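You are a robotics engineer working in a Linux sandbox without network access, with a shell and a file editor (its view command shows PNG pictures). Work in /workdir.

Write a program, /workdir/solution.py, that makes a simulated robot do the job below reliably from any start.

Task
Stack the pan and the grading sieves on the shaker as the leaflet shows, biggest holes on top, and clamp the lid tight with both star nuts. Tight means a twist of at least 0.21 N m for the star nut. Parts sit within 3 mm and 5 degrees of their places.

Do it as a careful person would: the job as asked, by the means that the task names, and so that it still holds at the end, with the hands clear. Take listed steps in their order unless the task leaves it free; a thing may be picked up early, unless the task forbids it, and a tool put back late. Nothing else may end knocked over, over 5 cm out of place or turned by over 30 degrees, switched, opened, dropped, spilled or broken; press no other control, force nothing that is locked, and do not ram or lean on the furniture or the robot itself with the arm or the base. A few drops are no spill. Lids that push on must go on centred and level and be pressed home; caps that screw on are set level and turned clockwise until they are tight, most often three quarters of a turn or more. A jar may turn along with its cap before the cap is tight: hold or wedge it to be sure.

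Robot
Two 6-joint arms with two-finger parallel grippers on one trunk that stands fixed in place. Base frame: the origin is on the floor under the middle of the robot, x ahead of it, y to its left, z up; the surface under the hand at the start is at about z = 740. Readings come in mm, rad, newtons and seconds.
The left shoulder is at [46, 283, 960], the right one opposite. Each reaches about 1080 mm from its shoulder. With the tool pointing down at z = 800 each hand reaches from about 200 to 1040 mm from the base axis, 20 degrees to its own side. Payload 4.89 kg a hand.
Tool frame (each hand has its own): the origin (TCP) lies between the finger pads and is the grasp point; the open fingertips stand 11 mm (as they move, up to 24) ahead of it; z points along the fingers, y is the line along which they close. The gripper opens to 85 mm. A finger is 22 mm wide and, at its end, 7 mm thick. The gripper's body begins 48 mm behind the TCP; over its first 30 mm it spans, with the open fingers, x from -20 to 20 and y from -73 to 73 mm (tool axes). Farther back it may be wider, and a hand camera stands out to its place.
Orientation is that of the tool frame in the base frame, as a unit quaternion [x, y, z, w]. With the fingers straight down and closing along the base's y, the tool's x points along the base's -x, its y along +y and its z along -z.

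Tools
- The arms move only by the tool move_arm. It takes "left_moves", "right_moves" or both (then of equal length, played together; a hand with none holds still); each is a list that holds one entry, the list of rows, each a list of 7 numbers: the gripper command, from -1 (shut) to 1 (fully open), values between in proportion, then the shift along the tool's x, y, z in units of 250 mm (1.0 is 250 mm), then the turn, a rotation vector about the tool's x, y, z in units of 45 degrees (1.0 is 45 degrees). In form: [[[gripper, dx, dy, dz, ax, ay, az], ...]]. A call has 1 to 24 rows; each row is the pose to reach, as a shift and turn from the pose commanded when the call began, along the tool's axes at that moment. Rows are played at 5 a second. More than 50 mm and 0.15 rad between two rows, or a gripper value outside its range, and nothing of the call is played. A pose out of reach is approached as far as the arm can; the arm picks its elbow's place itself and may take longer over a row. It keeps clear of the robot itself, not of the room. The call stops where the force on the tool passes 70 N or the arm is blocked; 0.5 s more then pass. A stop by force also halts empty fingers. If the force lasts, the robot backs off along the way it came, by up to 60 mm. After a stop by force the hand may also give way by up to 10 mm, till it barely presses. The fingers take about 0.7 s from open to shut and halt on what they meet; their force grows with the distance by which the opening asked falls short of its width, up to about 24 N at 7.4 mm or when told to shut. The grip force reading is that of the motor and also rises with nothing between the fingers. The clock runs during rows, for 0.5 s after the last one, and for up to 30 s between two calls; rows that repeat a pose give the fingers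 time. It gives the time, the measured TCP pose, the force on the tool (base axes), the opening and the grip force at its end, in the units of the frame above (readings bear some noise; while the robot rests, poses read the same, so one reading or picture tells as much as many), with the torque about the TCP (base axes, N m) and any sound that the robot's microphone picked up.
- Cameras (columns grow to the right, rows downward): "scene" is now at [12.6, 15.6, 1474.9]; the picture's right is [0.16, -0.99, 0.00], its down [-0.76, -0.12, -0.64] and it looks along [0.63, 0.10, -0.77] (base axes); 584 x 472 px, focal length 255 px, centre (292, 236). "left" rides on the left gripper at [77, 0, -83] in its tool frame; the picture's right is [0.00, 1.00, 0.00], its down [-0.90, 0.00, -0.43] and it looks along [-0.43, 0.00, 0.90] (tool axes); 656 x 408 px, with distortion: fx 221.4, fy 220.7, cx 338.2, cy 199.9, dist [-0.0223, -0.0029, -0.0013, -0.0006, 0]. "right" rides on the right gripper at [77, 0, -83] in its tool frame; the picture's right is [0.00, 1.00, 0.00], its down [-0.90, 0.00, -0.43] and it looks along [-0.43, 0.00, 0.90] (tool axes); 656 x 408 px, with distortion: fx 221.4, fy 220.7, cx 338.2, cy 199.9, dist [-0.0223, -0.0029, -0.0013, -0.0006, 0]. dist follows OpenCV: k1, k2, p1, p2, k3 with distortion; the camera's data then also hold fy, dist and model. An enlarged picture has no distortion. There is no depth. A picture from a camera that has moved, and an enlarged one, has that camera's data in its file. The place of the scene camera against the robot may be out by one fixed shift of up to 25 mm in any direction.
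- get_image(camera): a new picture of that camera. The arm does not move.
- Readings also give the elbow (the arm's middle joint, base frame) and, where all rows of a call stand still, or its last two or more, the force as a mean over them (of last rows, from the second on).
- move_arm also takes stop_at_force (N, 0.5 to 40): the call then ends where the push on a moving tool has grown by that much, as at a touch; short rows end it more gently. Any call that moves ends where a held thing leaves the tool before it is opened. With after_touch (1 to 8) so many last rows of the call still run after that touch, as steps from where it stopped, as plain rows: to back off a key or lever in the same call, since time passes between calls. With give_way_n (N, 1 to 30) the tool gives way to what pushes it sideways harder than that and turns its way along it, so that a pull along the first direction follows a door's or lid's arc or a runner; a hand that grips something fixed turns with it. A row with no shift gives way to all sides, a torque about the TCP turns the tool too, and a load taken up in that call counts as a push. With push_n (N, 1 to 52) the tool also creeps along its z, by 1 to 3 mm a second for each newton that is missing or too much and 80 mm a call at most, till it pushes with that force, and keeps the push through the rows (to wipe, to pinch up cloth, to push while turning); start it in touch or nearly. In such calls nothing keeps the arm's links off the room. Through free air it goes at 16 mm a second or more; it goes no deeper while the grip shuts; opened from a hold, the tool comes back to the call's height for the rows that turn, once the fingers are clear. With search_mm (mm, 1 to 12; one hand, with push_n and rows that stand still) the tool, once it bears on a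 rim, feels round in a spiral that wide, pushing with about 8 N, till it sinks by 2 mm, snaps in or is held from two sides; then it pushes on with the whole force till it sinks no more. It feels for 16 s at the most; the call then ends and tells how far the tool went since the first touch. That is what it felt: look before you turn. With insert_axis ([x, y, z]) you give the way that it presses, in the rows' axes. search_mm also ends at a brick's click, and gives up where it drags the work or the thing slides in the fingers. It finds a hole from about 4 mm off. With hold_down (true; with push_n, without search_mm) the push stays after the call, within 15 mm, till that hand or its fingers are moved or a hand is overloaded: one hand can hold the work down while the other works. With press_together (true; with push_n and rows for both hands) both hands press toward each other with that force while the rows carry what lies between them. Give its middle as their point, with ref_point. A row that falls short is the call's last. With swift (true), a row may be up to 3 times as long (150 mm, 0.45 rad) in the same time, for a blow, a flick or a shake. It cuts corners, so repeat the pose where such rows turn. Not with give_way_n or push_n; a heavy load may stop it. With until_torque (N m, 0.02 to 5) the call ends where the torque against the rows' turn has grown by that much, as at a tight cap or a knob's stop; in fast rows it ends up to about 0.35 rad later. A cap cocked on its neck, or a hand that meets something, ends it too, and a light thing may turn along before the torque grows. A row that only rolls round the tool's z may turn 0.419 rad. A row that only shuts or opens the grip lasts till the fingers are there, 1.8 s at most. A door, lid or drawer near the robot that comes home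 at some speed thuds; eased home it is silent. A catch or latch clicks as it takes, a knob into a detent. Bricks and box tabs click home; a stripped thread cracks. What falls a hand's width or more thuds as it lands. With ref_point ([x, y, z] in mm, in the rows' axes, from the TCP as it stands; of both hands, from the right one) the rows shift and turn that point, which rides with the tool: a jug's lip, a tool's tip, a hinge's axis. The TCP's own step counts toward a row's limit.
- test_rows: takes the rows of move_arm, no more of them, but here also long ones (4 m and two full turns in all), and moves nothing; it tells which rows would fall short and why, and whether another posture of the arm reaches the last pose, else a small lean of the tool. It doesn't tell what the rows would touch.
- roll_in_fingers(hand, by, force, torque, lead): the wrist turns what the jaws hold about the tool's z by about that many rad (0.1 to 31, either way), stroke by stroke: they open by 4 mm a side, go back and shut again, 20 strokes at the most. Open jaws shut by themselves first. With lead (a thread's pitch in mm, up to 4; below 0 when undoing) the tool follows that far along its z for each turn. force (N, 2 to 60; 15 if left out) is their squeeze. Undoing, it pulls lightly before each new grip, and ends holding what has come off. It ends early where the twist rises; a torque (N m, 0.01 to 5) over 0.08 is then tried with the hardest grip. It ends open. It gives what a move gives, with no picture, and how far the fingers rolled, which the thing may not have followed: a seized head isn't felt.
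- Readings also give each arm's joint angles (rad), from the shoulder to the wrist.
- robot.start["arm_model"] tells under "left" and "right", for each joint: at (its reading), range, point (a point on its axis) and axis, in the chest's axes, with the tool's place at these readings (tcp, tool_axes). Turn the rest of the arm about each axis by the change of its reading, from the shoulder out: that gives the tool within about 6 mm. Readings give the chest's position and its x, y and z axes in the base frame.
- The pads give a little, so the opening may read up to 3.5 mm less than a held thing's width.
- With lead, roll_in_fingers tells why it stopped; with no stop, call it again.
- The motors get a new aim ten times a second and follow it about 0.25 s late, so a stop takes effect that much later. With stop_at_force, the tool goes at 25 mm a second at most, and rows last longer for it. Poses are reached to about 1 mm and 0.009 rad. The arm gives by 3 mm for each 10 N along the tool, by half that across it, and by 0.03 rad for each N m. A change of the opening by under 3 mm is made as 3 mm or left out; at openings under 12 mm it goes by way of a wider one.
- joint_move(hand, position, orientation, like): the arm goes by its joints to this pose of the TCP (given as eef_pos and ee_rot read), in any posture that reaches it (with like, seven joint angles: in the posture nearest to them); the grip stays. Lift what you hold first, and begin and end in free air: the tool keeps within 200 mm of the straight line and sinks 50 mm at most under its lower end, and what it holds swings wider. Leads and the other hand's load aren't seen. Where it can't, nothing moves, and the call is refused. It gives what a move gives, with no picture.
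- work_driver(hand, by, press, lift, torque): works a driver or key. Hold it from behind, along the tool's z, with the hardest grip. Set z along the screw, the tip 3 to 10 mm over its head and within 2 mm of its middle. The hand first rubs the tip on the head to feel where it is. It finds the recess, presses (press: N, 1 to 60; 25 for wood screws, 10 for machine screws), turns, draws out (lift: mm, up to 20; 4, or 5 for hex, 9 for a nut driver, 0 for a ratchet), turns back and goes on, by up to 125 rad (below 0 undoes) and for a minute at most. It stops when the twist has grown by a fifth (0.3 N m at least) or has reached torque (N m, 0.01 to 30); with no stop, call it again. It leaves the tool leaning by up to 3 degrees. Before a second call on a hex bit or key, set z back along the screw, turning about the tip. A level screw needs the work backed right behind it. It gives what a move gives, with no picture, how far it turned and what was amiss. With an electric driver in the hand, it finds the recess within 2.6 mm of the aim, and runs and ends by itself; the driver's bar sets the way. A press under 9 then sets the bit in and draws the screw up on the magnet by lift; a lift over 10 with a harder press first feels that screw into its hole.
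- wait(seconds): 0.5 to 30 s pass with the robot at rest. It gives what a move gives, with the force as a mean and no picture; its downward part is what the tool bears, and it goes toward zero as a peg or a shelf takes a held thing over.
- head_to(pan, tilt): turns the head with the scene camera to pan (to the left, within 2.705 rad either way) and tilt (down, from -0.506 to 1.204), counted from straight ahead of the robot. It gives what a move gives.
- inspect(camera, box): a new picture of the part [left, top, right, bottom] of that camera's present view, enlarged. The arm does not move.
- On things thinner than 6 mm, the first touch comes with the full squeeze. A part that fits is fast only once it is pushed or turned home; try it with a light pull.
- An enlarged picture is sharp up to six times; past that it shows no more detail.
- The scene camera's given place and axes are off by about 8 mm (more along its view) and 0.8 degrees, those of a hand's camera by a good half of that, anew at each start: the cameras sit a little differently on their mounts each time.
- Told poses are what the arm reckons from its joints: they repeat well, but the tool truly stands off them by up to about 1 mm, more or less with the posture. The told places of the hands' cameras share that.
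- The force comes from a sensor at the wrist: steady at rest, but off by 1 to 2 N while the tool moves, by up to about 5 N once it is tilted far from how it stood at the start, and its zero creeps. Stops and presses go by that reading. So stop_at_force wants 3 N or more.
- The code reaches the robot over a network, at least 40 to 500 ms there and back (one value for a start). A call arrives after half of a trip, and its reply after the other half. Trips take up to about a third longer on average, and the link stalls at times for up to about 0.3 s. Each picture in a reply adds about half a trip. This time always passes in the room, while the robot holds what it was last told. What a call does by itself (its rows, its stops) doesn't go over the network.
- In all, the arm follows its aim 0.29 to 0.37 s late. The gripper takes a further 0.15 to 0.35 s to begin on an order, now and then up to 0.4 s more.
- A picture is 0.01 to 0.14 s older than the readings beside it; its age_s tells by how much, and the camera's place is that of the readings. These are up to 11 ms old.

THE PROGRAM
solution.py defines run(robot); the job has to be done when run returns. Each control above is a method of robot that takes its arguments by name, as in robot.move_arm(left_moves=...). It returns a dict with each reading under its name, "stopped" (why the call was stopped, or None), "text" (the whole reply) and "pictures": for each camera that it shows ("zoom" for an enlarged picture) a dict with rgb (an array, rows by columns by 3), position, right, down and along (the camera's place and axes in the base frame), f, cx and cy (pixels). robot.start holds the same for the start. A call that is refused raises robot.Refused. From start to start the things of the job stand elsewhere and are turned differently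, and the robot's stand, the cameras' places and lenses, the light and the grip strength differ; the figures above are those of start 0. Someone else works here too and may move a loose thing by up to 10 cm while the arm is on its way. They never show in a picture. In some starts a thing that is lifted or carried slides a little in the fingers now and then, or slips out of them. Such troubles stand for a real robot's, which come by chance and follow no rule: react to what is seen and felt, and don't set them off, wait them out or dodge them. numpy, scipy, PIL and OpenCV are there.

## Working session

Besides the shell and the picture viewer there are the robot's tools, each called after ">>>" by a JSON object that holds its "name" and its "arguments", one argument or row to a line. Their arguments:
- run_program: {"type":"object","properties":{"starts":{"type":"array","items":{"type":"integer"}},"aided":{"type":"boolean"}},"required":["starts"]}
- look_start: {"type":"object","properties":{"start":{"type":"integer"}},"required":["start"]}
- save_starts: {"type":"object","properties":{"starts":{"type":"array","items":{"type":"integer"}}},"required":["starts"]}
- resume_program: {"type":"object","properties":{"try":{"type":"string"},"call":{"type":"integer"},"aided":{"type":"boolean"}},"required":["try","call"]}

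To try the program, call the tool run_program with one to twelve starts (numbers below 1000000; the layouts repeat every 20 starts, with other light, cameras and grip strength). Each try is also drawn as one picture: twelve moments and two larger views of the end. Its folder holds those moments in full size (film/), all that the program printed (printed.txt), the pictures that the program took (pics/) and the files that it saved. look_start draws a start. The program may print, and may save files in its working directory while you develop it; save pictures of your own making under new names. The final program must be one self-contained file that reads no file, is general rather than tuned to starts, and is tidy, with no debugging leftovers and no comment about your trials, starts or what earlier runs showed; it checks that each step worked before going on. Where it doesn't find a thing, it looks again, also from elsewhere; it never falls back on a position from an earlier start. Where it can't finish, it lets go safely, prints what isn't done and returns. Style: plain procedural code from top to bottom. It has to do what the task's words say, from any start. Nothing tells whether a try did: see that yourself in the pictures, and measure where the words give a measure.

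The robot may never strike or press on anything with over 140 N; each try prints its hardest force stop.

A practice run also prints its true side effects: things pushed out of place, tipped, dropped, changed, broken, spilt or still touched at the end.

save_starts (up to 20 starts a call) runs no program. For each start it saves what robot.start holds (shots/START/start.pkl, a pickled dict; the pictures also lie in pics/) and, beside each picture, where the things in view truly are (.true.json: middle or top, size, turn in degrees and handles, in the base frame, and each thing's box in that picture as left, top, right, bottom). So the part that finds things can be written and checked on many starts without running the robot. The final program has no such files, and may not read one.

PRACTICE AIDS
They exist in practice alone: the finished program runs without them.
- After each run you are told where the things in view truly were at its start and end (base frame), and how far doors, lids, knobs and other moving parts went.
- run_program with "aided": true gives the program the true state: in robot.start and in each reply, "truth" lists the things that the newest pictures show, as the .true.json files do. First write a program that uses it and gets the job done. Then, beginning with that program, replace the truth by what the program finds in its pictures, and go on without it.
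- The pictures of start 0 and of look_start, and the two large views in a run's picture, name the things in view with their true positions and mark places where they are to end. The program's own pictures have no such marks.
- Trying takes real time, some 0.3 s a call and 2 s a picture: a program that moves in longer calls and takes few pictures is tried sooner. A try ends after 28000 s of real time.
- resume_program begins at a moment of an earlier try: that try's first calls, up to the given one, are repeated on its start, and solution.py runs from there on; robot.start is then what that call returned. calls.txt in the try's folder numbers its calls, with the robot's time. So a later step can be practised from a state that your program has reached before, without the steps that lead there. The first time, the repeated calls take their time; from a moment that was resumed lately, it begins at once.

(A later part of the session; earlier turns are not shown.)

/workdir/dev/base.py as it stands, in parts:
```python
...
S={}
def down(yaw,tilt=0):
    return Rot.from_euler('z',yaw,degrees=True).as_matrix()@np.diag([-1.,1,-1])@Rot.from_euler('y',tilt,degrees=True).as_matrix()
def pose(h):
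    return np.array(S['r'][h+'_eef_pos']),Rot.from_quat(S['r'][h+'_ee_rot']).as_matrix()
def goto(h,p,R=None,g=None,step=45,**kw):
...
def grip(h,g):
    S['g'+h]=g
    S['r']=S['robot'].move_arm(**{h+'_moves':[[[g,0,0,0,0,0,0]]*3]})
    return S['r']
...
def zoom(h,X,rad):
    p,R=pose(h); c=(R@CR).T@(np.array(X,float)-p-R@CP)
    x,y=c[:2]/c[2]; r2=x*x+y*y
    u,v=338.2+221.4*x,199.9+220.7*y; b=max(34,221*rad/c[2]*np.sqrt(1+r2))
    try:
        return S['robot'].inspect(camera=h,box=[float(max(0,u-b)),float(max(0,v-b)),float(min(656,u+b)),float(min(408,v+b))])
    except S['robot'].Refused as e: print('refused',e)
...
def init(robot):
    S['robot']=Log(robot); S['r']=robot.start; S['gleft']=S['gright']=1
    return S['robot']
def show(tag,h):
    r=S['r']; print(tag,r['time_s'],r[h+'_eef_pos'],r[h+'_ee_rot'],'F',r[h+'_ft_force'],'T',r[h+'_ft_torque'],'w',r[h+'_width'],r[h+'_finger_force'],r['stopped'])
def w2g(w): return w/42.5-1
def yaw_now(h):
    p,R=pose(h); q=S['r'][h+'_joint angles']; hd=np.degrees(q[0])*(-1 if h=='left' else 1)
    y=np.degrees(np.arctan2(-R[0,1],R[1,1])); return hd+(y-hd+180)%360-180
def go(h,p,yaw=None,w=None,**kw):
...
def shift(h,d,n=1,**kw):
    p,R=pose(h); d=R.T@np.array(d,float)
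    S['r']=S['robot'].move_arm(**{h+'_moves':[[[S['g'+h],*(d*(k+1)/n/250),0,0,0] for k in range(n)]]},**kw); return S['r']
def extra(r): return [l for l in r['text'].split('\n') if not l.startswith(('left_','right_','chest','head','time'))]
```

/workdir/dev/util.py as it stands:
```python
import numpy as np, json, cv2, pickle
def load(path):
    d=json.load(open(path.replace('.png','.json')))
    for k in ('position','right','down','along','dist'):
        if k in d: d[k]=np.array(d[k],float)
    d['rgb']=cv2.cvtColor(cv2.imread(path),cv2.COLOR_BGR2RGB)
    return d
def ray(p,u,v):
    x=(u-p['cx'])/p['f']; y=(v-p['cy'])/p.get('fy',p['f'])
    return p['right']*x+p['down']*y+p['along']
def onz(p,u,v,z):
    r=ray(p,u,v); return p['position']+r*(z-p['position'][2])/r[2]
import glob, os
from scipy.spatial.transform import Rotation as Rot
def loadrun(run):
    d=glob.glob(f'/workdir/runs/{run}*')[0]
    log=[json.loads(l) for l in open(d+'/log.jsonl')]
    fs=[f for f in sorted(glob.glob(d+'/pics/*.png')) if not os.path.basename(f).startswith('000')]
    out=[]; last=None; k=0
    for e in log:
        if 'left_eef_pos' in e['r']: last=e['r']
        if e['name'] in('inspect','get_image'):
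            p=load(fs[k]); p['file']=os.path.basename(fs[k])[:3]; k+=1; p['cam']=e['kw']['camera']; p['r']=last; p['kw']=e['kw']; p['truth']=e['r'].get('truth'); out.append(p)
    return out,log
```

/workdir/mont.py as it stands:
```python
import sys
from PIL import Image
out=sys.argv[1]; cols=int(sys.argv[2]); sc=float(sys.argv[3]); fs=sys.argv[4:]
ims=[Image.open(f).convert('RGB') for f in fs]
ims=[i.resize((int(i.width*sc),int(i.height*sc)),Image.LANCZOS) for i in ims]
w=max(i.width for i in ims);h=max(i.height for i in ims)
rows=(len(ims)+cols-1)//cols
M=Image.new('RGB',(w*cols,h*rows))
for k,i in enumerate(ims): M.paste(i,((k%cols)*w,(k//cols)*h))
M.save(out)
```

```bash
cd /workdir; cut -c1-150 runs/005_start0/printed.txt | head -66 | grep -v '^\[' ; cat > dev/ls.py <<'EOF'
import sys; sys.path.insert(0,'/workdir/dev')
from util import *
P,log=loadrun(sys.argv[1]); print([(p['file'],p['cam'][0],p['r']['time_s']) for p in P])
EOF
python3 dev/ls.py 005
```

```text
down 11.2 [474.3, -284.2, 776.3] [-0.707, 0.708, 0.0, 0.001] F [-0.4, 0.1, 0.6] T [-0.03, -0.07, 0.03] w 25.6 0.0 None
grip 13.0 [474.3, -284.1, 776.4] [-0.706, 0.708, -0.003, -0.002] F [-0.3, 0.2, 0.2] T [-0.06, -0.06, 0.04] w 4.0 20.9 None
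above 22.7 [619.9, 90.4, 828.8] [-0.707, 0.708, 0.0, 0.0] F [-0.5, 0.1, -1.4] T [-0.01, -0.01, 0.02] w 4.0 21.1 None
 step 24.0 [620.0, 90.2, 827.0] [-0.707, 0.708, 0.0, 0.0] F [-0.4, -0.3, -0.8] T [0.06, 0.01, 0.01] w 4.0 20.6 None
 step 25.0 [619.8, 90.1, 825.3] [-0.707, 0.708, 0.0, 0.0] F [-0.2, 0.0, -0.9] T [0.01, 0.03, 0.02] w 4.0 20.9 None
 step 26.0 [619.8, 90.1, 822.8] [-0.707, 0.708, 0.0, 0.0] F [-0.7, -0.3, -1.0] T [0.03, -0.02, 0.01] w 4.0 21.0 None
 step 27.0 [619.8, 90.2, 821.3] [-0.707, 0.708, 0.0, 0.0] F [-0.9, -0.1, -0.1] T [0.0, -0.09, 0.03] w 4.0 20.8 None
 step 28.0 [620.0, 90.5, 820.4] [-0.706, 0.708, -0.002, -0.001] F [-0.8, 0.2, 3.6] T [-0.13, -0.08, 0.01] w 4.0 20.6 None
 step 29.0 [620.0, 90.5, 820.4] [-0.706, 0.708, -0.002, -0.001] F [-1.9, -0.8, 6.9] T [-0.13, -0.06, 0.02] w 4.0 21.3 None
down 47.0 [817.8, 168.7, 775.6] [-0.001, 1.0, -0.002, -0.001] F [0.2, -0.2, 0.7] T [0.03, 0.04, 0.0] w 26.4 0.1 None
grip 49.0 [817.8, 168.6, 775.7] [-0.001, 1.0, 0.002, -0.001] F [-0.2, -0.2, 0.7] T [0.01, -0.04, 0.0] w 4.0 20.8 None
above 59.4 [620.0, 90.0, 857.1] [0.708, -0.706, 0.0, -0.001] F [0.4, -0.6, -0.6] T [0.1, 0.11, -0.01] w 4.0 20.8 None
 step 60.6 [619.9, 89.9, 855.8] [0.708, -0.706, 0.0, -0.001] F [0.3, 0.2, -0.3] T [-0.01, 0.1, -0.01] w 4.0 21.5 None
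 step 61.6 [619.6, 90.1, 853.3] [0.708, -0.706, 0.0, -0.001] F [-0.1, 0.1, -0.4] T [-0.01, 0.07, 0.0] w 4.0 20.8 None
 step 62.6 [619.7, 90.2, 851.9] [0.708, -0.706, 0.001, -0.002] F [-0.1, -0.7, 0.3] T [0.1, 0.05, 0.01] w 4.0 20.6 None
 step 63.7 [619.5, 90.0, 849.5] [0.708, -0.706, 0.0, -0.001] F [-0.3, -0.6, 0.1] T [0.09, 0.03, 0.01] w 4.0 20.6 None
 step 64.7 [619.8, 89.9, 848.3] [0.708, -0.706, 0.003, -0.001] F [-0.1, -0.3, 2.7] T [-0.03, 0.02, 0.0] w 4.0 20.8 None
 step 65.7 [619.8, 90.0, 848.2] [0.708, -0.706, 0.003, 0.0] F [-0.7, 0.3, 6.0] T [-0.06, 0.05, 0.01] w 4.0 21.4 None
down 82.8 [512.9, -62.6, 776.0] [0.707, -0.707, 0.002, 0.001] F [0.0, -0.3, 0.3] T [0.03, 0.0, 0.02] w 25.9 0.1 None
grip 84.9 [512.9, -62.6, 776.1] [0.707, -0.707, 0.002, 0.001] F [-0.6, -0.2, 0.8] T [0.02, 0.04, 0.03] w 3.5 20.2 None
above 93.6 [620.6, 89.4, 884.2] [0.707, -0.707, 0.0, -0.001] F [-0.3, -0.1, -0.5] T [0.02, 0.02, 0.02] w 3.5 19.9 None
 step 94.9 [620.7, 89.5, 883.0] [0.707, -0.707, 0.0, -0.001] F [-0.7, 0.1, -0.6] T [-0.02, -0.04, 0.01] w 3.5 20.0 None
 step 95.9 [620.5, 89.5, 880.5] [0.707, -0.707, 0.0, -0.001] F [-0.1, 0.1, -0.5] T [-0.03, 0.05, 0.02] w 3.5 19.9 None
 step 96.9 [620.5, 89.5, 879.7] [0.707, -0.707, 0.001, -0.001] F [0.0, 0.0, 0.1] T [-0.07, 0.0, 0.02] w 3.5 19.9 None
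 step 97.9 [620.5, 89.6, 879.6] [0.707, -0.707, 0.002, -0.001] F [-0.9, 0.0, 4.0] T [-0.13, -0.01, 0.02] w 3.5 20.0 None
 step 98.9 [620.5, 89.6, 879.6] [0.707, -0.707, 0.002, -0.001] F [-1.6, -0.8, 8.2] T [-0.15, 0.05, 0.02] w 3.5 19.6 None
down 116.2 [328.0, 386.2, 775.8] [0.707, 0.707, -0.003, 0.002] F [1.5, -0.3, 1.2] T [0.05, 0.22, 0.0] w 25.9 0.0 None
grip 118.5 [328.0, 386.2, 775.8] [0.707, 0.707, -0.003, 0.002] F [1.1, 0.1, 1.0] T [-0.02, 0.11, 0.0] w 4.0 20.4 None
above 128.2 [620.1, 89.7, 912.9] [0.705, 0.709, -0.004, 0.0] F [0.2, -0.1, -0.3] T [0.0, 0.08, 0.0] w 4.0 20.3 None
 step 129.5 [620.3, 89.7, 911.7] [0.705, 0.709, -0.003, 0.001] F [0.5, -0.3, 0.2] T [0.03, 0.09, 0.0] w 4.0 20.5 None
 step 130.5 [620.2, 89.6, 910.5] [0.705, 0.709, -0.004, 0.002] F [1.0, -0.2, 3.4] T [0.01, 0.12, 0.0] w 4.0 20.8 None
 step 131.5 [620.2, 89.6, 910.5] [0.705, 0.709, -0.003, 0.002] F [0.2, -1.7, 8.0] T [-0.11, 0.12, 0.01] w 4.0 20.4 None
down 148.4 [682.1, -218.5, 776.0] [-0.705, 0.709, 0.001, -0.001] F [-0.2, -0.3, 0.3] T [0.05, -0.02, 0.02] w 25.9 0.0 None
grip 150.5 [682.0, -218.5, 776.0] [-0.705, 0.709, -0.001, 0.002] F [-0.3, 0.1, 0.4] T [0.01, -0.06, 0.03] w 4.0 20.3 None
STOPPED stopped in row 5 (right hand): the held thing left the tool; the commanded pose is now the measured one
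above 158.7 [619.8, 90.0, 941.2] [-0.705, 0.709, -0.001, -0.001] F [-0.5, 0.0, 0.4] T [0.0, -0.07, 0.02] w 0.0 19.8 None
 step 159.9 [620.0, 90.2, 939.1] [-0.705, 0.709, -0.001, -0.001] F [-0.6, 0.1, 0.7] T [-0.03, -0.07, 0.03] w 0.0 19.1 None
 step 160.9 [620.0, 90.0, 937.0] [-0.705, 0.709, -0.001, -0.001] F [-0.2, -0.1, 0.6] T [0.02, -0.02, 0.03] w 0.0 19.4 None
 step 161.9 [620.0, 90.1, 934.9] [-0.705, 0.709, -0.001, -0.001] F [-0.5, 0.1, 0.2] T [-0.02, -0.06, 0.02] w 0.0 19.4 None
 step 163.0 [620.0, 90.1, 932.9] [-0.705, 0.709, -0.001, -0.001] F [-0.7, 0.2, 0.2] T [-0.02, -0.09, 0.02] w 0.0 19.1 None
 step 164.0 [620.0, 90.0, 930.8] [-0.705, 0.709, -0.001, -0.001] F [-0.6, 0.2, 0.8] T [-0.03, -0.09, 0.02] w 0.0 19.4 None
 step 165.0 [619.7, 89.8, 928.7] [-0.705, 0.709, -0.001, -0.001] F [-0.5, 0.2, 0.3] T [-0.05, -0.08, 0.02] w 0.0 18.9 None
down 181.8 [456.1, 178.8, 776.2] [0.707, 0.707, -0.001, -0.001] F [0.0, 0.4, 0.8] T [-0.06, 0.02, 0.01] w 25.9 0.0 None
grip 183.8 [456.1, 178.8, 776.2] [0.707, 0.707, -0.001, -0.001] F [-0.2, 0.1, 1.3] T [0.01, -0.01, 0.0] w 4.0 20.9 None
above 192.2 [619.9, 90.1, 969.3] [0.707, 0.707, 0.001, -0.001] F [-0.4, 0.9, 0.0] T [-0.12, -0.01, 0.01] w 4.0 20.6 None
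 step 193.4 [620.0, 90.0, 966.9] [0.707, 0.707, 0.0, 0.0] F [0.4, 0.5, 0.3] T [-0.07, 0.13, 0.0] w 4.0 20.7 None
 step 194.5 [619.8, 90.1, 965.3] [0.707, 0.707, 0.0, 0.0] F [0.2, 0.0, 0.1] T [-0.03, 0.08, 0.0] w 4.0 20.3 None
 step 195.5 [619.7, 89.9, 963.0] [0.707, 0.707, 0.001, -0.001] F [0.7, 0.2, 0.2] T [-0.03, 0.16, -0.01] w 4.0 20.9 None
 step 196.5 [619.7, 90.1, 961.8] [0.707, 0.707, 0.001, -0.001] F [0.2, 0.3, 0.0] T [-0.04, 0.08, 0.01] w 4.0 20.2 None
 step 197.5 [619.7, 90.0, 959.1] [0.707, 0.707, 0.001, -0.001] F [-0.1, 0.4, 0.3] T [-0.05, 0.04, 0.0] w 4.0 20.3 None
 step 198.5 [619.7, 89.9, 957.7] [0.707, 0.707, 0.0, 0.0] F [0.5, 0.0, 0.0] T [-0.02, 0.12, 0.01] w 4.0 19.9 None
STOPPED stopped in row 2 (left hand): the force on the tool changed by as much as was asked; the commanded pose now lies on the row's line, as far alo
lid down 213.4 [722.7, 331.2, 770.2] [0.148, 0.989, 0.002, -0.001] F [0.7, -0.1, 1.8] T [0.0, 0.06, 0.01] w 49.9 0.6 stopped in row 2 (left hand): the
lid 214.4 [722.5, 331.1, 775.3] [0.148, 0.989, 0.002, -0.001] F [0.5, 0.0, 0.5] T [0.02, 0.09, -0.02] w 49.9 0.0 None
lid grip 216.2 [722.4, 331.1, 775.0] [0.148, 0.989, 0.002, -0.001] F [0.4, 0.3, 0.6] T [0.04, 0.02, -0.02] w 28.0 23.4 None
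cam 225.3 [560.4, 39.3, 1080.4] [0.641, -0.641, -0.298, -0.301] F [-0.6, 1.5, 2.1] T [-0.41, -0.11, -0.04] w 20.0 0.0 None
lid above 240.6 [669.9, 90.2, 1011.7] [0.707, 0.708, -0.001, -0.001] F [0.6, 0.0, -0.4] T [0.0, 0.11, 0.02] w 28.0 23.1 None
 step 242.6 [670.3, 90.2, 1009.0] [0.707, 0.708, -0.001, -0.001] F [0.8, -0.3, -0.7] T [0.05, 0.13, 0.0] w 28.0 24.1 None
 step 243.6 [669.9, 90.2, 1006.5] [0.707, 0.708, -0.001, -0.001] F [0.7, 0.1, -0.5] T [0.0, 0.12, 0.0] w 28.0 24.1 None
 step 244.6 [670.1, 90.4, 1004.3] [0.707, 0.708, -0.001, -0.001] F [0.3, 0.2, -0.6] T [-0.03, 0.05, -0.01] w 28.0 24.1 None
[('008', 'r', 13.0), ('010', 'r', 15.8), ('015', 'r', 22.7), ('025', 'r', 31.7), ('027', 'r', 34.3), ('035', 'l', 49.0), ('038', 'l', 51.8), ('043', 'l', 59.4), ('052', 'l', 67.9), ('055', 'l', 70.4), ('063', 'r', 84.9), ('065', 'r', 87.7), ('070', 'r', 93.6), ('079', 'r', 101.1), ('081', 'r', 103.4), ('089', 'l', 118.5), ('092', 'l', 121.3), ('097', 'l', 128.2), ('102', 'l', 133.7), ('105', 'l', 136.0), ('112', 'r', 150.5), ('115', 'r', 152.4), ('119', 'r', 158.7), ('128', 'r', 166.8), ('130', 'r', 168.9), ('138', 'l', 183.8), ('140', 'l', 186.7), ('144', 'l', 192.2), ('153', 'l', 200.3), ('155', 'l', 202.4), ('163', 'l', 216.2), ('169', 'r', 227.5), ('176', 'l', 240.6), ('177', 'l', 240.6), ('178', 'l', 240.6), ('196', 'l', 259.3), ('203', 'r', 273.0), ('210', 'l', 287.5), ('218', 'r', 304.8)]
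```

```bash
cd /workdir/runs/005_start0/pics; python3 /workdir/mont.py /tmp/a.png 3 0.8 169_zoom.png 210_zoom.png 218_zoom.png 015_zoom.png 097_zoom.png 144_zoom.png 176_zoom.png 177_zoom.png 105_zoom.png 203_zoom.png 027_zoom.png 196_left.png
```

```text
(no output)
```

View /tmp/a.png

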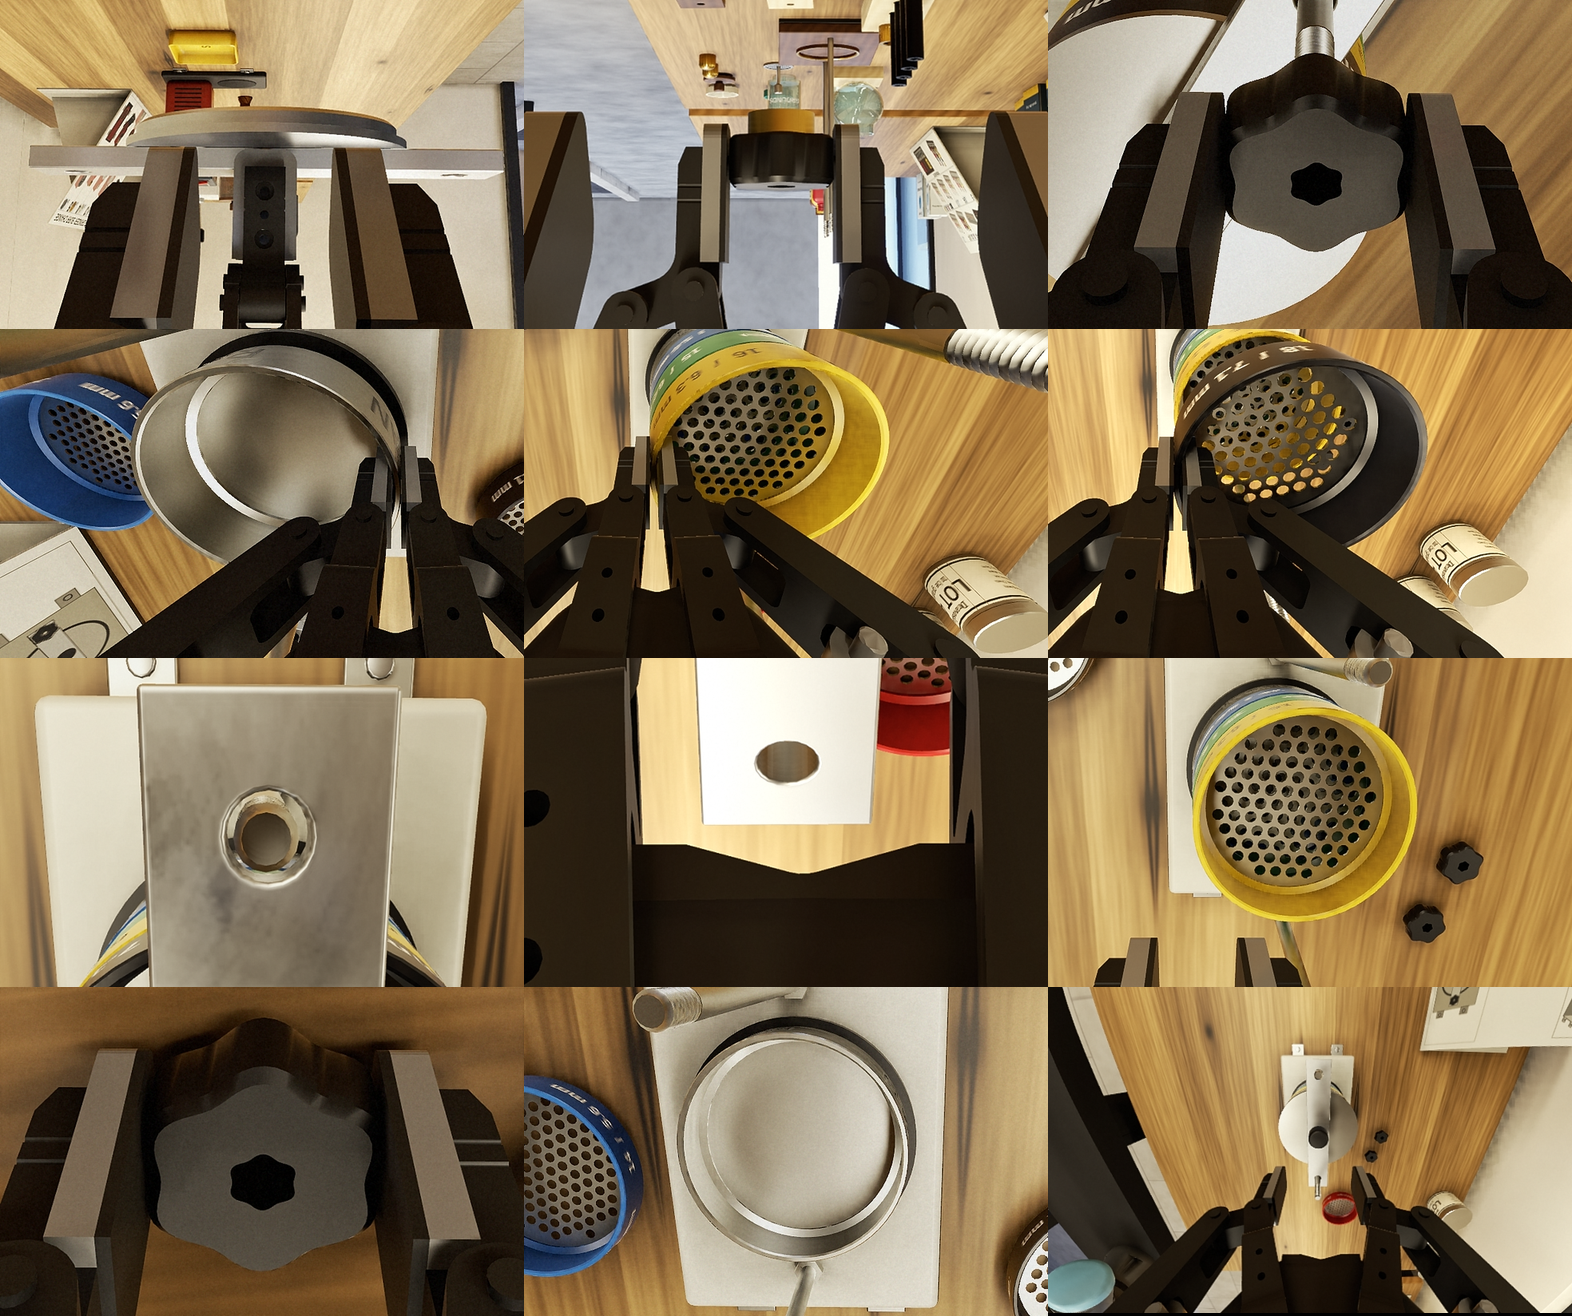

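```bash
cd /workdir; cat dev/base.py > solution.py; cat >> solution.py <<'EOF'
def tr(robot,h='right'):
    r=robot.get_image(camera=h); print([(t['name'][:5],t['centre'],t['yaw'],t['tilt']) for t in r['truth'] if t['centre'][2]>930])
def run(robot):
    robot=init(robot)
    T=robot.start['truth']; park={'left':[450,480,1050],'right':[450,-480,1050]}
    go('left',park['left'],0)
    parts=[('right',[524,-284],90,-1),('left',[818,119],0,-1),('right',[563,-63],90,-1),('left',[378,386],-90,1),('right',[732,-218],90,-1),('left',[506,179],-90,1)]
    for k,(h,c,yaw,sg) in enumerate(parts):
        while True:
            X=np.array([*c,0.])-down(yaw)@[0,49.6*sg,0]
            go(h,X+[0,0,1050],yaw,26); go(h,X+[0,0,800]); go(h,X+[0,0,774],stop_at_force=8); show('down',h)
            grip(h,-1); show('grip',h)
            r=go(h,X+[0,0,1050])
            if not r['stopped']: break
            show('lost',h); print(extra(r))
            c=min(robot.get_image(camera=h)['truth'],key=lambda t:np.hypot(*(np.array(t['centre'][:2])-c)))['centre'][:2]
        go(h,[620.4,90,1050],-90*sg); z=784+28*k+34
        go(h,[620.4,90,z+12]);go(h,[620.4,90,z+9]);go(h,[620.4,90,z+8]); show('above',h)
        shift(h,[0,0,-10],10,stop_at_force=3); show(f' step {z}',h)
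        grip(h,w2g(20)); go(h,[620,90,1050])
        go(h,park[h],0)
    h='left'
    go(h,[723,331,900],-17,44); go(h,[723,331,795]); go(h,[723,331,774],stop_at_force=5); show('lid down',h)
    grip(h,-1); show('lid grip',h)
    go(h,[723,331,1060]); 
    go(h,[670,90,1060],-90); go(h,[670,90,1015]); go(h,[670,90,1012]); show('lid above',h)
    shift(h,[0,0,-30],20,stop_at_force=3); show(' step',h)
    grip(h,w2g(44)); go(h,[670,90,1060]); tr(robot,h); zoom(h,[670,160,980],15); zoom(h,[670,90,980],80)
    go(h,park[h],0)
    h='right'
    go(h,[809,-45,900],-9,45); go(h,[809,-45,790]); go(h,[809,-45,766],stop_at_force=6); grip(h,-1); show('nut grip',h)
    go(h,[809,-45,1060],0)
    go(h,[670,20,1060],180); go(h,[670,20,1020]); go(h,[670,20,1016]); go(h,[670,20,1014]); show('nut above',h); zoom(h,[670,20,1000],25)
    print('calls',robot.n)
    shift(h,[0,0,-12],12,stop_at_force=3); show('touch',h); tr(robot)
    for i in range(4):
        S['r']=robot.move_arm(right_moves=[[[-1,0,0,0,0,0,(k+1)*.45] for k in range(4)]],push_n=4); show('turn',h); print(extra(S['r']))
    tr(robot)
    shift(h,[0,0,2],2); show('pull',h); shift(h,[0,0,-2],2); show('back',h)
    for i in range(4):
        S['r']=robot.roll_in_fingers(hand=h,by=31,force=20,torque=0.3,lead=1.25); show('roll',h); print(extra(S['r'])); tr(robot)
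EOF
```

```text
(no output)
```

>>> {"name": "run_program", "arguments": {
  "starts": [0],
  "aided": true
}}

```text
start 0: the program ran to its end; ended at 432 s after 122 calls; force stops 0; side effects: none; picture: runs/006_start0/film.png
truly, at the start (base frame, mm): catch pan middle [524.0, -284.0, 757.0], turned 66.0 degrees; grading sieve middle [818.0, 119.0, 757.0], turned 83.0 degrees; grading sieve middle [563.0, -63.0, 757.0], turned 108.0 degrees; grading sieve middle [378.0, 386.0, 757.0], turned 173.0 degrees; grading sieve middle [732.0, -218.0, 757.0], turned 21.0 degrees; grading sieve middle [506.0, 179.0, 757.0], turned 75.0 degrees; clamp lid middle [723.0, 331.0, 760.0], turned -17.0 degrees; star nut middle [809.0, -45.0, 750.0], turned -9.0 degrees; star nut middle [827.0, 9.0, 750.0], turned -97.0 degrees
truly, at the end (base frame, mm): catch pan middle [670.0, 90.0, 801.0], turned 65.0 degrees; grading sieve middle [671.0, 90.0, 829.0], turned 172.0 degrees; grading sieve middle [670.0, 90.0, 857.0], turned 108.0 degrees; grading sieve middle [670.0, 89.0, 885.0], turned 175.0 degrees; grading sieve middle [670.0, 90.0, 913.0], turned 18.0 degrees; grading sieve middle [670.0, 90.0, 941.0], turned 76.0 degrees; clamp lid middle [670.0, 89.0, 978.0], turned -90.0 degrees; star nut middle [670.0, 20.0, 979.0], turned -107.0 degrees; star nut middle [827.0, 9.0, 750.0], turned -97.0 degrees
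, 990.0], 180.0, 0)]
turn 240.5 [670.0, 20.3, 999.4] [0.76, -0.65, -0.001, 0.0] F [0.9, 0.1, 3.2] T [-0.09, -0.02, 0.04] w 30.4 24.2 None
["right joints allow a turn about the tool's z of: [4.189, -1.745]"]
turn 242.1 [670.5, 20.0, 999.2] [-0.154, 0.988, 0.0, 0.0] F [0.4, -3.3, 3.4] T [0.01, -0.03, 0.06] w 30.4 23.9 None
["right joints allow a turn about the tool's z of: [2.793, -3.142]"]
turn 243.8 [670.3, 19.3, 998.6] [0.524, 0.852, 0.0, 0.001] F [-0.3, -3.0, 3.2] T [0.01, -0.06, 0.05] w 30.4 23.6 None
["right joints allow a turn about the tool's z of: [1.396, -4.538]"]
turn 245.4 [669.7, 19.5, 998.6] [0.952, 0.307, -0.001, 0.001] F [0.2, -2.5, 3.1] T [0.0, 0.0, 0.05] w 30.4 23.5 None
["right joints allow a turn about the tool's z of: [0.0, -5.934]"]
[('gradi', [670.0, 90.0, 941.0], 76.0, 0), ('clamp', [670.0, 90.0, 973.0], -90.0, 0), ('star ', [670.0, 20.0, 986.0], -144.0, 0)]
pull 246.8 [669.7, 19.5, 998.6] [0.952, 0.307, 0.0, 0.002] F [0.7, -2.8, 1.4] T [0.03, -0.02, 0.05] w 30.4 24.3 None
back 248.0 [669.7, 19.5, 998.6] [0.952, 0.307, 0.0, 0.002] F [0.5, -2.8, 3.2] T [0.01, 0.02, 0.05] w 30.4 24.2 None
roll 312.3 [670.1, 19.6, 996.4] [0.882, 0.47, 0.007, -0.005] F [-0.5, 0.0, 0.1] T [-0.01, -0.08, 0.01] w 45.6 0.0 None
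['fingers rolled: 15.359', 'strokes: 6']
[('gradi', [670.0, 90.0, 941.0], 76.0, 0), ('clamp', [670.0, 90.0, 973.0], -90.0, 0), ('star ', [670.0, 20.0, 983.0], 56.0, 0)]
roll 379.1 [669.7, 19.3, 994.0] [0.88, 0.474, 0.005, -0.004] F [-0.4, 0.3, 0.3] T [-0.04, -0.06, 0.02] w 45.6 0.2 None
['fingers rolled: 15.708', 'strokes: 6']
[('gradi', [670.0, 90.0, 941.0], 76.0, 0), ('clamp', [670.0, 90.0, 973.0], -90.0, 0), ('star ', [670.0, 20.0, 980.0], -124.0, 0)]
roll 418.1 [670.4, 19.1, 993.0] [0.332, 0.943, 0.007, 0.002] F [-0.1, 0.4, 0.3] T [-0.05, 0.0, 0.02] w 45.6 0.0 the twist at the wrist rose to the torque asked for
['fingers rolled: 5.306', 'strokes: 4', 'stopped: the twist at the wrist rose to the torque asked for']
[('gradi', [670.0, 90.0, 941.0], 76.0, 0), ('clamp', [670.0, 89.0, 978.0], -90.0, 5), ('star ', [670.0, 20.0, 979.0], -98.0, 0)]
roll 431.9 [670.3, 19.1, 993.1] [0.398, 0.917, 0.006, 0.003] F [-0.1, -0.1, 0.5] T [0.0, -0.02, 0.01] w 45.6 0.2 the twist at the wrist rose to the torque asked for
['fingers rolled: 0.017', 'strokes: 2', 'stopped: the twist at the wrist rose to the torque asked for']
[('gradi', [670.0, 90.0, 941.0], 76.0, 0), ('clamp', [670.0, 89.0, 978.0], -90.0, 6), ('star ', [670.0, 20.0, 979.0], -107.0, 0)]
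```

```bash
cd /workdir; cut -c1-420 runs/006_start0/printed.txt | grep -v '^down\|^grip\|^STOPPED' | sed 's/stopped in row.*line, as far along as the tool got/TOUCH/'
```

```text
above 23.4 [619.9, 90.0, 825.9] [-0.707, 0.708, 0.0, 0.0] F [-0.3, -0.4, -1.0] T [0.06, 0.01, 0.02] w 4.0 21.1 None
 step 818 26.3 [620.0, 89.8, 817.8] [-0.707, 0.708, -0.001, 0.001] F [-0.4, -0.5, 0.4] T [0.08, -0.02, 0.03] w 4.0 20.6 TOUCH
above 56.0 [620.2, 89.8, 853.9] [-0.706, 0.708, -0.001, -0.001] F [0.3, -0.1, -0.5] T [0.02, 0.11, 0.0] w 4.0 21.1 None
 step 846 58.9 [620.3, 89.7, 846.1] [-0.706, 0.708, -0.001, 0.0] F [0.2, -0.5, 1.0] T [0.12, 0.06, 0.0] w 4.0 20.7 TOUCH
above 86.5 [620.4, 89.3, 881.7] [-0.707, 0.707, 0.0, 0.0] F [0.1, 0.4, -0.5] T [-0.06, 0.07, 0.02] w 3.2 19.9 None
 step 874 88.0 [620.5, 89.2, 880.9] [-0.707, 0.707, 0.0, 0.0] F [-0.4, 0.0, 0.9] T [0.07, -0.05, 0.03] w 3.2 19.9 TOUCH
above 116.5 [620.5, 89.4, 909.7] [0.708, 0.706, 0.0, -0.001] F [0.9, 0.3, -0.6] T [-0.03, 0.19, 0.0] w 4.0 20.2 None
 step 902 118.1 [620.4, 89.4, 908.0] [0.708, 0.706, 0.0, 0.0] F [0.7, 0.6, 0.9] T [-0.11, 0.12, 0.0] w 4.0 20.1 TOUCH
above 146.0 [620.8, 90.3, 938.4] [-0.706, 0.708, 0.002, -0.001] F [-0.4, -0.4, -0.4] T [0.03, -0.02, 0.01] w 3.5 20.3 None
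 step 930 148.2 [620.6, 90.2, 933.7] [-0.707, 0.708, 0.0, 0.001] F [-0.8, -0.1, 0.5] T [0.04, -0.07, 0.02] w 3.5 20.1 TOUCH
above 175.4 [620.5, 90.7, 965.7] [0.709, 0.705, -0.001, 0.001] F [0.7, 0.0, 0.0] T [0.01, 0.17, 0.01] w 4.0 20.5 None
 step 958 177.6 [620.2, 90.2, 961.4] [0.707, 0.707, 0.001, 0.001] F [-0.1, -0.3, 1.4] T [-0.06, 0.05, -0.04] w 4.0 20.3 TOUCH
lid down 191.4 [723.3, 330.5, 774.1] [0.147, 0.989, 0.0, -0.001] F [0.2, 0.0, 1.3] T [0.01, 0.04, -0.01] w 44.0 0.0 None
lid grip 193.2 [723.4, 330.5, 774.2] [0.147, 0.989, 0.001, 0.003] F [0.5, 0.3, 3.6] T [-0.12, 0.13, 0.0] w 28.0 24.3 None
lid above 202.3 [670.0, 90.6, 1017.0] [0.706, 0.708, 0.001, 0.001] F [-2.4, 3.2, 13.2] T [0.03, 0.14, 0.03] w 23.7 23.7 None
 step 203.5 [670.2, 90.5, 1016.9] [0.706, 0.708, 0.0, 0.001] F [0.7, 0.0, 1.8] T [0.0, 0.07, 0.0] w 23.7 23.5 TOUCH
[('gradi', [670.0, 90.0, 941.0], 76.0, 0), ('clamp', [670.0, 90.0, 973.0], -90.0, 0)]
nut grip 221.0 [809.1, -44.8, 766.2] [0.078, 0.997, 0.0, 0.001] F [0.2, 0.1, 0.2] T [-0.02, 0.01, 0.02] w 30.4 23.5 None
nut above 235.2 [669.5, 20.7, 1014.0] [1.0, -0.002, -0.001, -0.001] F [-0.5, 0.0, 0.2] T [0.0, -0.06, 0.04] w 30.4 24.0 None
calls 105
touch 238.7 [669.8, 20.0, 1002.1] [1.0, -0.002, -0.001, -0.001] F [-0.2, 0.0, 0.5] T [-0.02, -0.04, 0.03] w 30.4 23.9 None
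[('gradi', [670.0, 90.0, 941.0], 76.0, 0), ('clamp', [670.0, 90.0, 973.0], -90.0, 0), ('star ', [670.0, 20.0, 990.0], 180.0, 0)]
turn 240.5 [670.0, 20.3, 999.4] [0.76, -0.65, -0.001, 0.0] F [0.9, 0.1, 3.2] T [-0.09, -0.02, 0.04] w 30.4 24.2 None
["right joints allow a turn about the tool's z of: [4.189, -1.745]"]
turn 242.1 [670.5, 20.0, 999.2] [-0.154, 0.988, 0.0, 0.0] F [0.4, -3.3, 3.4] T [0.01, -0.03, 0.06] w 30.4 23.9 None
["right joints allow a turn about the tool's z of: [2.793, -3.142]"]
turn 243.8 [670.3, 19.3, 998.6] [0.524, 0.852, 0.0, 0.001] F [-0.3, -3.0, 3.2] T [0.01, -0.06, 0.05] w 30.4 23.6 None
["right joints allow a turn about the tool's z of: [1.396, -4.538]"]
turn 245.4 [669.7, 19.5, 998.6] [0.952, 0.307, -0.001, 0.001] F [0.2, -2.5, 3.1] T [0.0, 0.0, 0.05] w 30.4 23.5 None
["right joints allow a turn about the tool's z of: [0.0, -5.934]"]
[('gradi', [670.0, 90.0, 941.0], 76.0, 0), ('clamp', [670.0, 90.0, 973.0], -90.0, 0), ('star ', [670.0, 20.0, 986.0], -144.0, 0)]
pull 246.8 [669.7, 19.5, 998.6] [0.952, 0.307, 0.0, 0.002] F [0.7, -2.8, 1.4] T [0.03, -0.02, 0.05] w 30.4 24.3 None
back 248.0 [669.7, 19.5, 998.6] [0.952, 0.307, 0.0, 0.002] F [0.5, -2.8, 3.2] T [0.01, 0.02, 0.05] w 30.4 24.2 None
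roll 312.3 [670.1, 19.6, 996.4] [0.882, 0.47, 0.007, -0.005] F [-0.5, 0.0, 0.1] T [-0.01, -0.08, 0.01] w 45.6 0.0 None
['fingers rolled: 15.359', 'strokes: 6']
[('gradi', [670.0, 90.0, 941.0], 76.0, 0), ('clamp', [670.0, 90.0, 973.0], -90.0, 0), ('star ', [670.0, 20.0, 983.0], 56.0, 0)]
roll 379.1 [669.7, 19.3, 994.0] [0.88, 0.474, 0.005, -0.004] F [-0.4, 0.3, 0.3] T [-0.04, -0.06, 0.02] w 45.6 0.2 None
['fingers rolled: 15.708', 'strokes: 6']
[('gradi', [670.0, 90.0, 941.0], 76.0, 0), ('clamp', [670.0, 90.0, 973.0], -90.0, 0), ('star ', [670.0, 20.0, 980.0], -124.0, 0)]
roll 418.1 [670.4, 19.1, 993.0] [0.332, 0.943, 0.007, 0.002] F [-0.1, 0.4, 0.3] T [-0.05, 0.0, 0.02] w 45.6 0.0 the twist at the wrist rose to the torque asked for
['fingers rolled: 5.306', 'strokes: 4', 'stopped: the twist at the wrist rose to the torque asked for']
[('gradi', [670.0, 90.0, 941.0], 76.0, 0), ('clamp', [670.0, 89.0, 978.0], -90.0, 5), ('star ', [670.0, 20.0, 979.0], -98.0, 0)]
roll 431.9 [670.3, 19.1, 993.1] [0.398, 0.917, 0.006, 0.003] F [-0.1, -0.1, 0.5] T [0.0, -0.02, 0.01] w 45.6 0.2 the twist at the wrist rose to the torque asked for
['fingers rolled: 0.017', 'strokes: 2', 'stopped: the twist at the wrist rose to the torque asked for']
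[('gradi', [670.0, 90.0, 941.0], 76.0, 0), ('clamp', [670.0, 89.0, 978.0], -90.0, 6), ('star ', [670.0, 20.0, 979.0], -107.0, 0)]
```

```bash
cd /workdir; cat dev/base.py > solution.py; cat >> solution.py <<'EOF'
def tr(robot,h='right'):
    r=robot.get_image(camera=h); print([(t['name'][:5],t['centre'],t['yaw'],t['tilt'],t['foot_top_z']) for t in r['truth'] if t['centre'][2]>950])
def turn(robot,h,a,dz,step=.41,**kw):
    n=int(np.ceil(abs(a)/step))
    S['r']=robot.move_arm(**{h+'_moves':[[[S['g'+h],0,0,dz*(k+1)/n/250,0,0,a*(k+1)/n/(np.pi/4)] for k in range(n)]]},**kw); show('turn %.2f'%a,h)
def rundown(robot,h,c,n):
    for i in range(n):
        grip(h,w2g(42)); turn(robot,h,-5.236,0); 
        p,R=pose(h); goto(h,[*c,p[2]],down(yaw_now(h)))
        if i%2==0: zoom(h,[*c,990],22)
        grip(h,-1); show('grip',h); turn(robot,h,5.236,1.04,until_torque=0.08); tr(robot,h)
def run(robot):
    robot=init(robot); h='right'; S['gright']=-1; S['yawright']=180; S['gleft']=w2g(44); park={'left':[450,480,1050],'right':[450,-480,1050]}
    for off in (3,2,1.5,1,0):
        go(h,[670+off,20,1012]); go(h,[670+off,20,1011]); show('above',h)
        shift(h,[0,0,-12],12,stop_at_force=3); show(f'touch {off}',h)
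        if off: shift(h,[0,0,1012-S['r'][h+'_eef_pos'][2]],6,stop_at_force=6); show('up',h)
    S['r']=robot.move_arm(right_moves=[[[-1,0,0,0,0,0,0]]*6],push_n=4); show('push',h); tr(robot)
    turn(robot,h,5.236,0,push_n=4); tr(robot)
    shift(h,[0,0,4],4,stop_at_force=7); show('pull',h)
    rundown(robot,h,[670,20],5)
    grip(h,w2g(42)); p,R=pose(h); goto(h,p+[0,0,50]); go(h,[670,20,1050],0); zoom(h,[670,20,990],22); go(h,park[h],0)
    h='left'
    go(h,[827,9,1030],-37,45); go(h,[827,9,790],stop_at_force=10); go(h,[827,9,766],stop_at_force=6); grip(h,-1); show('nut grip',h)
    go(h,[800,9,1030]); go(h,[670,160,1040],140); go(h,[670,160,1016]); go(h,[670,160,1014]); show('nut above',h); zoom(h,[670,160,1000],25)
    shift(h,[0,0,-14],14,stop_at_force=3); show('touch',h)
    turn(robot,h,5.236,0,push_n=4); tr(robot,h)
    rundown(robot,h,[670,160],5)
    grip(h,w2g(42)); turn(robot,h,-5.236,0); print('calls',robot.n)
EOF
```

```text
(no output)
```

>>> {"name": "resume_program", "arguments": {
  "try": "006_start0",
  "call": 105,
  "aided": true
}}

```text
start 0: the program ran to its end; ended at 468 s after 110 calls; force stops 0; side effects: none; picture: runs/007_start0/film.png
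truly, at the start (base frame, mm): catch pan middle [524.0, -284.0, 757.0], turned 66.0 degrees; grading sieve middle [818.0, 119.0, 757.0], turned 83.0 degrees; grading sieve middle [563.0, -63.0, 757.0], turned 108.0 degrees; grading sieve middle [378.0, 386.0, 757.0], turned 173.0 degrees; grading sieve middle [732.0, -218.0, 757.0], turned 21.0 degrees; grading sieve middle [506.0, 179.0, 757.0], turned 75.0 degrees; clamp lid middle [723.0, 331.0, 760.0], turned -17.0 degrees; star nut middle [809.0, -45.0, 750.0], turned -9.0 degrees; star nut middle [827.0, 9.0, 750.0], turned -97.0 degrees
truly, at the end (base frame, mm): catch pan middle [670.0, 90.0, 801.0], turned 65.0 degrees; grading sieve middle [671.0, 90.0, 829.0], turned 172.0 degrees; grading sieve middle [670.0, 90.0, 857.0], turned 108.0 degrees; grading sieve middle [670.0, 89.0, 885.0], turned 175.0 degrees; grading sieve middle [670.0, 90.0, 913.0], turned 18.0 degrees; grading sieve middle [670.0, 90.0, 941.0], turned 76.0 degrees; clamp lid middle [670.0, 90.0, 973.0], turned -90.0 degrees; star nut middle [670.0, 20.0, 981.0], turned 179.0 degrees; star nut middle [670.0, 160.0, 982.0], turned 79.0 degrees; leaflet middle [976.0, 408.0, 873.0], turned -90.0 degrees
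amp', [670.0, 90.0, 973.0], -90.0, 0, [952.0, 993.0]), ('star ', [670.0, 20.0, 981.0], 179.0, 0, [971.0, 991.0]), ('star ', [670.0, 160.0, 986.0], -160.0, 0, [976.0, 996.0])]
turn -5.24 415.6 [670.2, 160.2, 1003.0] [0.939, -0.343, -0.002, -0.003] F [0.2, 0.1, 0.7] T [0.01, 0.05, 0.0] w 42.4 0.1 None
grip 418.8 [669.9, 159.3, 1003.0] [0.94, -0.342, 0.004, 0.0] F [-0.1, -0.7, 0.6] T [-0.09, 0.14, 0.01] w 30.4 23.8 None
turn 5.24 422.2 [670.1, 159.6, 1002.0] [0.985, 0.173, 0.003, 0.0] F [0.3, -0.5, 0.4] T [0.01, 0.04, 0.04] w 30.4 23.9 None
[('clamp', [670.0, 90.0, 973.0], -90.0, 0, [952.0, 993.0]), ('star ', [670.0, 20.0, 981.0], 179.0, 0, [971.0, 991.0]), ('star ', [670.0, 160.0, 985.0], -100.0, 0, [975.0, 995.0])]
turn -5.24 427.9 [670.2, 159.7, 1002.1] [0.94, -0.341, 0.001, -0.001] F [0.6, -0.1, 1.0] T [0.02, 0.09, -0.02] w 42.9 0.0 None
grip 432.1 [669.8, 159.5, 1002.0] [0.94, -0.342, 0.003, 0.002] F [-1.2, -0.8, 1.2] T [-0.1, 0.05, 0.0] w 30.4 23.4 None
turn 5.24 436.7 [669.8, 159.3, 1001.0] [0.985, 0.171, 0.002, 0.001] F [1.5, -3.4, 0.6] T [0.0, 0.07, 0.02] w 30.4 23.4 None
[('clamp', [670.0, 90.0, 973.0], -90.0, 0, [952.0, 993.0]), ('star ', [670.0, 20.0, 981.0], 179.0, 0, [971.0, 991.0]), ('star ', [670.0, 160.0, 984.0], -41.0, 0, [974.0, 994.0])]
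turn -5.24 442.2 [669.6, 160.3, 1000.9] [0.94, -0.341, 0.002, 0.002] F [0.3, 0.0, 0.5] T [0.01, 0.06, 0.0] w 42.4 0.0 None
grip 445.4 [669.8, 159.2, 1000.9] [0.94, -0.341, -0.001, 0.0] F [-1.8, -1.7, 0.9] T [-0.04, 0.11, 0.03] w 30.4 23.9 None
turn 5.24 448.8 [669.7, 159.3, 1000.0] [0.985, 0.174, 0.001, 0.001] F [-3.1, 0.5, 0.4] T [-0.1, 0.04, 0.03] w 30.4 23.8 None
[('clamp', [670.0, 90.0, 973.0], -90.0, 0, [952.0, 993.0]), ('star ', [670.0, 20.0, 981.0], 179.0, 0, [971.0, 991.0]), ('star ', [670.0, 160.0, 983.0], 19.0, 0, [973.0, 993.0])]
turn -5.24 454.5 [670.2, 159.6, 1000.1] [0.94, -0.341, -0.001, 0.0] F [0.1, 0.0, 0.7] T [0.01, 0.05, 0.0] w 42.9 0.2 None
grip 458.2 [669.5, 159.6, 1000.4] [0.939, -0.343, -0.001, 0.0] F [-1.5, -1.5, 1.0] T [-0.13, 0.13, 0.0] w 30.4 24.2 None
turn 5.24 462.0 [669.4, 159.1, 999.3] [0.985, 0.17, 0.0, 0.001] F [-1.2, -3.3, 3.8] T [0.16, 0.18, 0.03] w 30.4 23.5 None
[('clamp', [670.0, 90.0, 973.0], -90.0, 0, [952.0, 993.0]), ('star ', [670.0, 20.0, 981.0], 179.0, 0, [971.0, 991.0]), ('star ', [670.0, 160.0, 982.0], 79.0, 0, [972.0, 992.0])]
turn -5.24 468.1 [670.4, 160.3, 998.6] [0.94, -0.341, -0.003, -0.001] F [0.8, 0.1, 0.2] T [0.01, 0.13, -0.01] w 41.6 0.0 None
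calls 110
```

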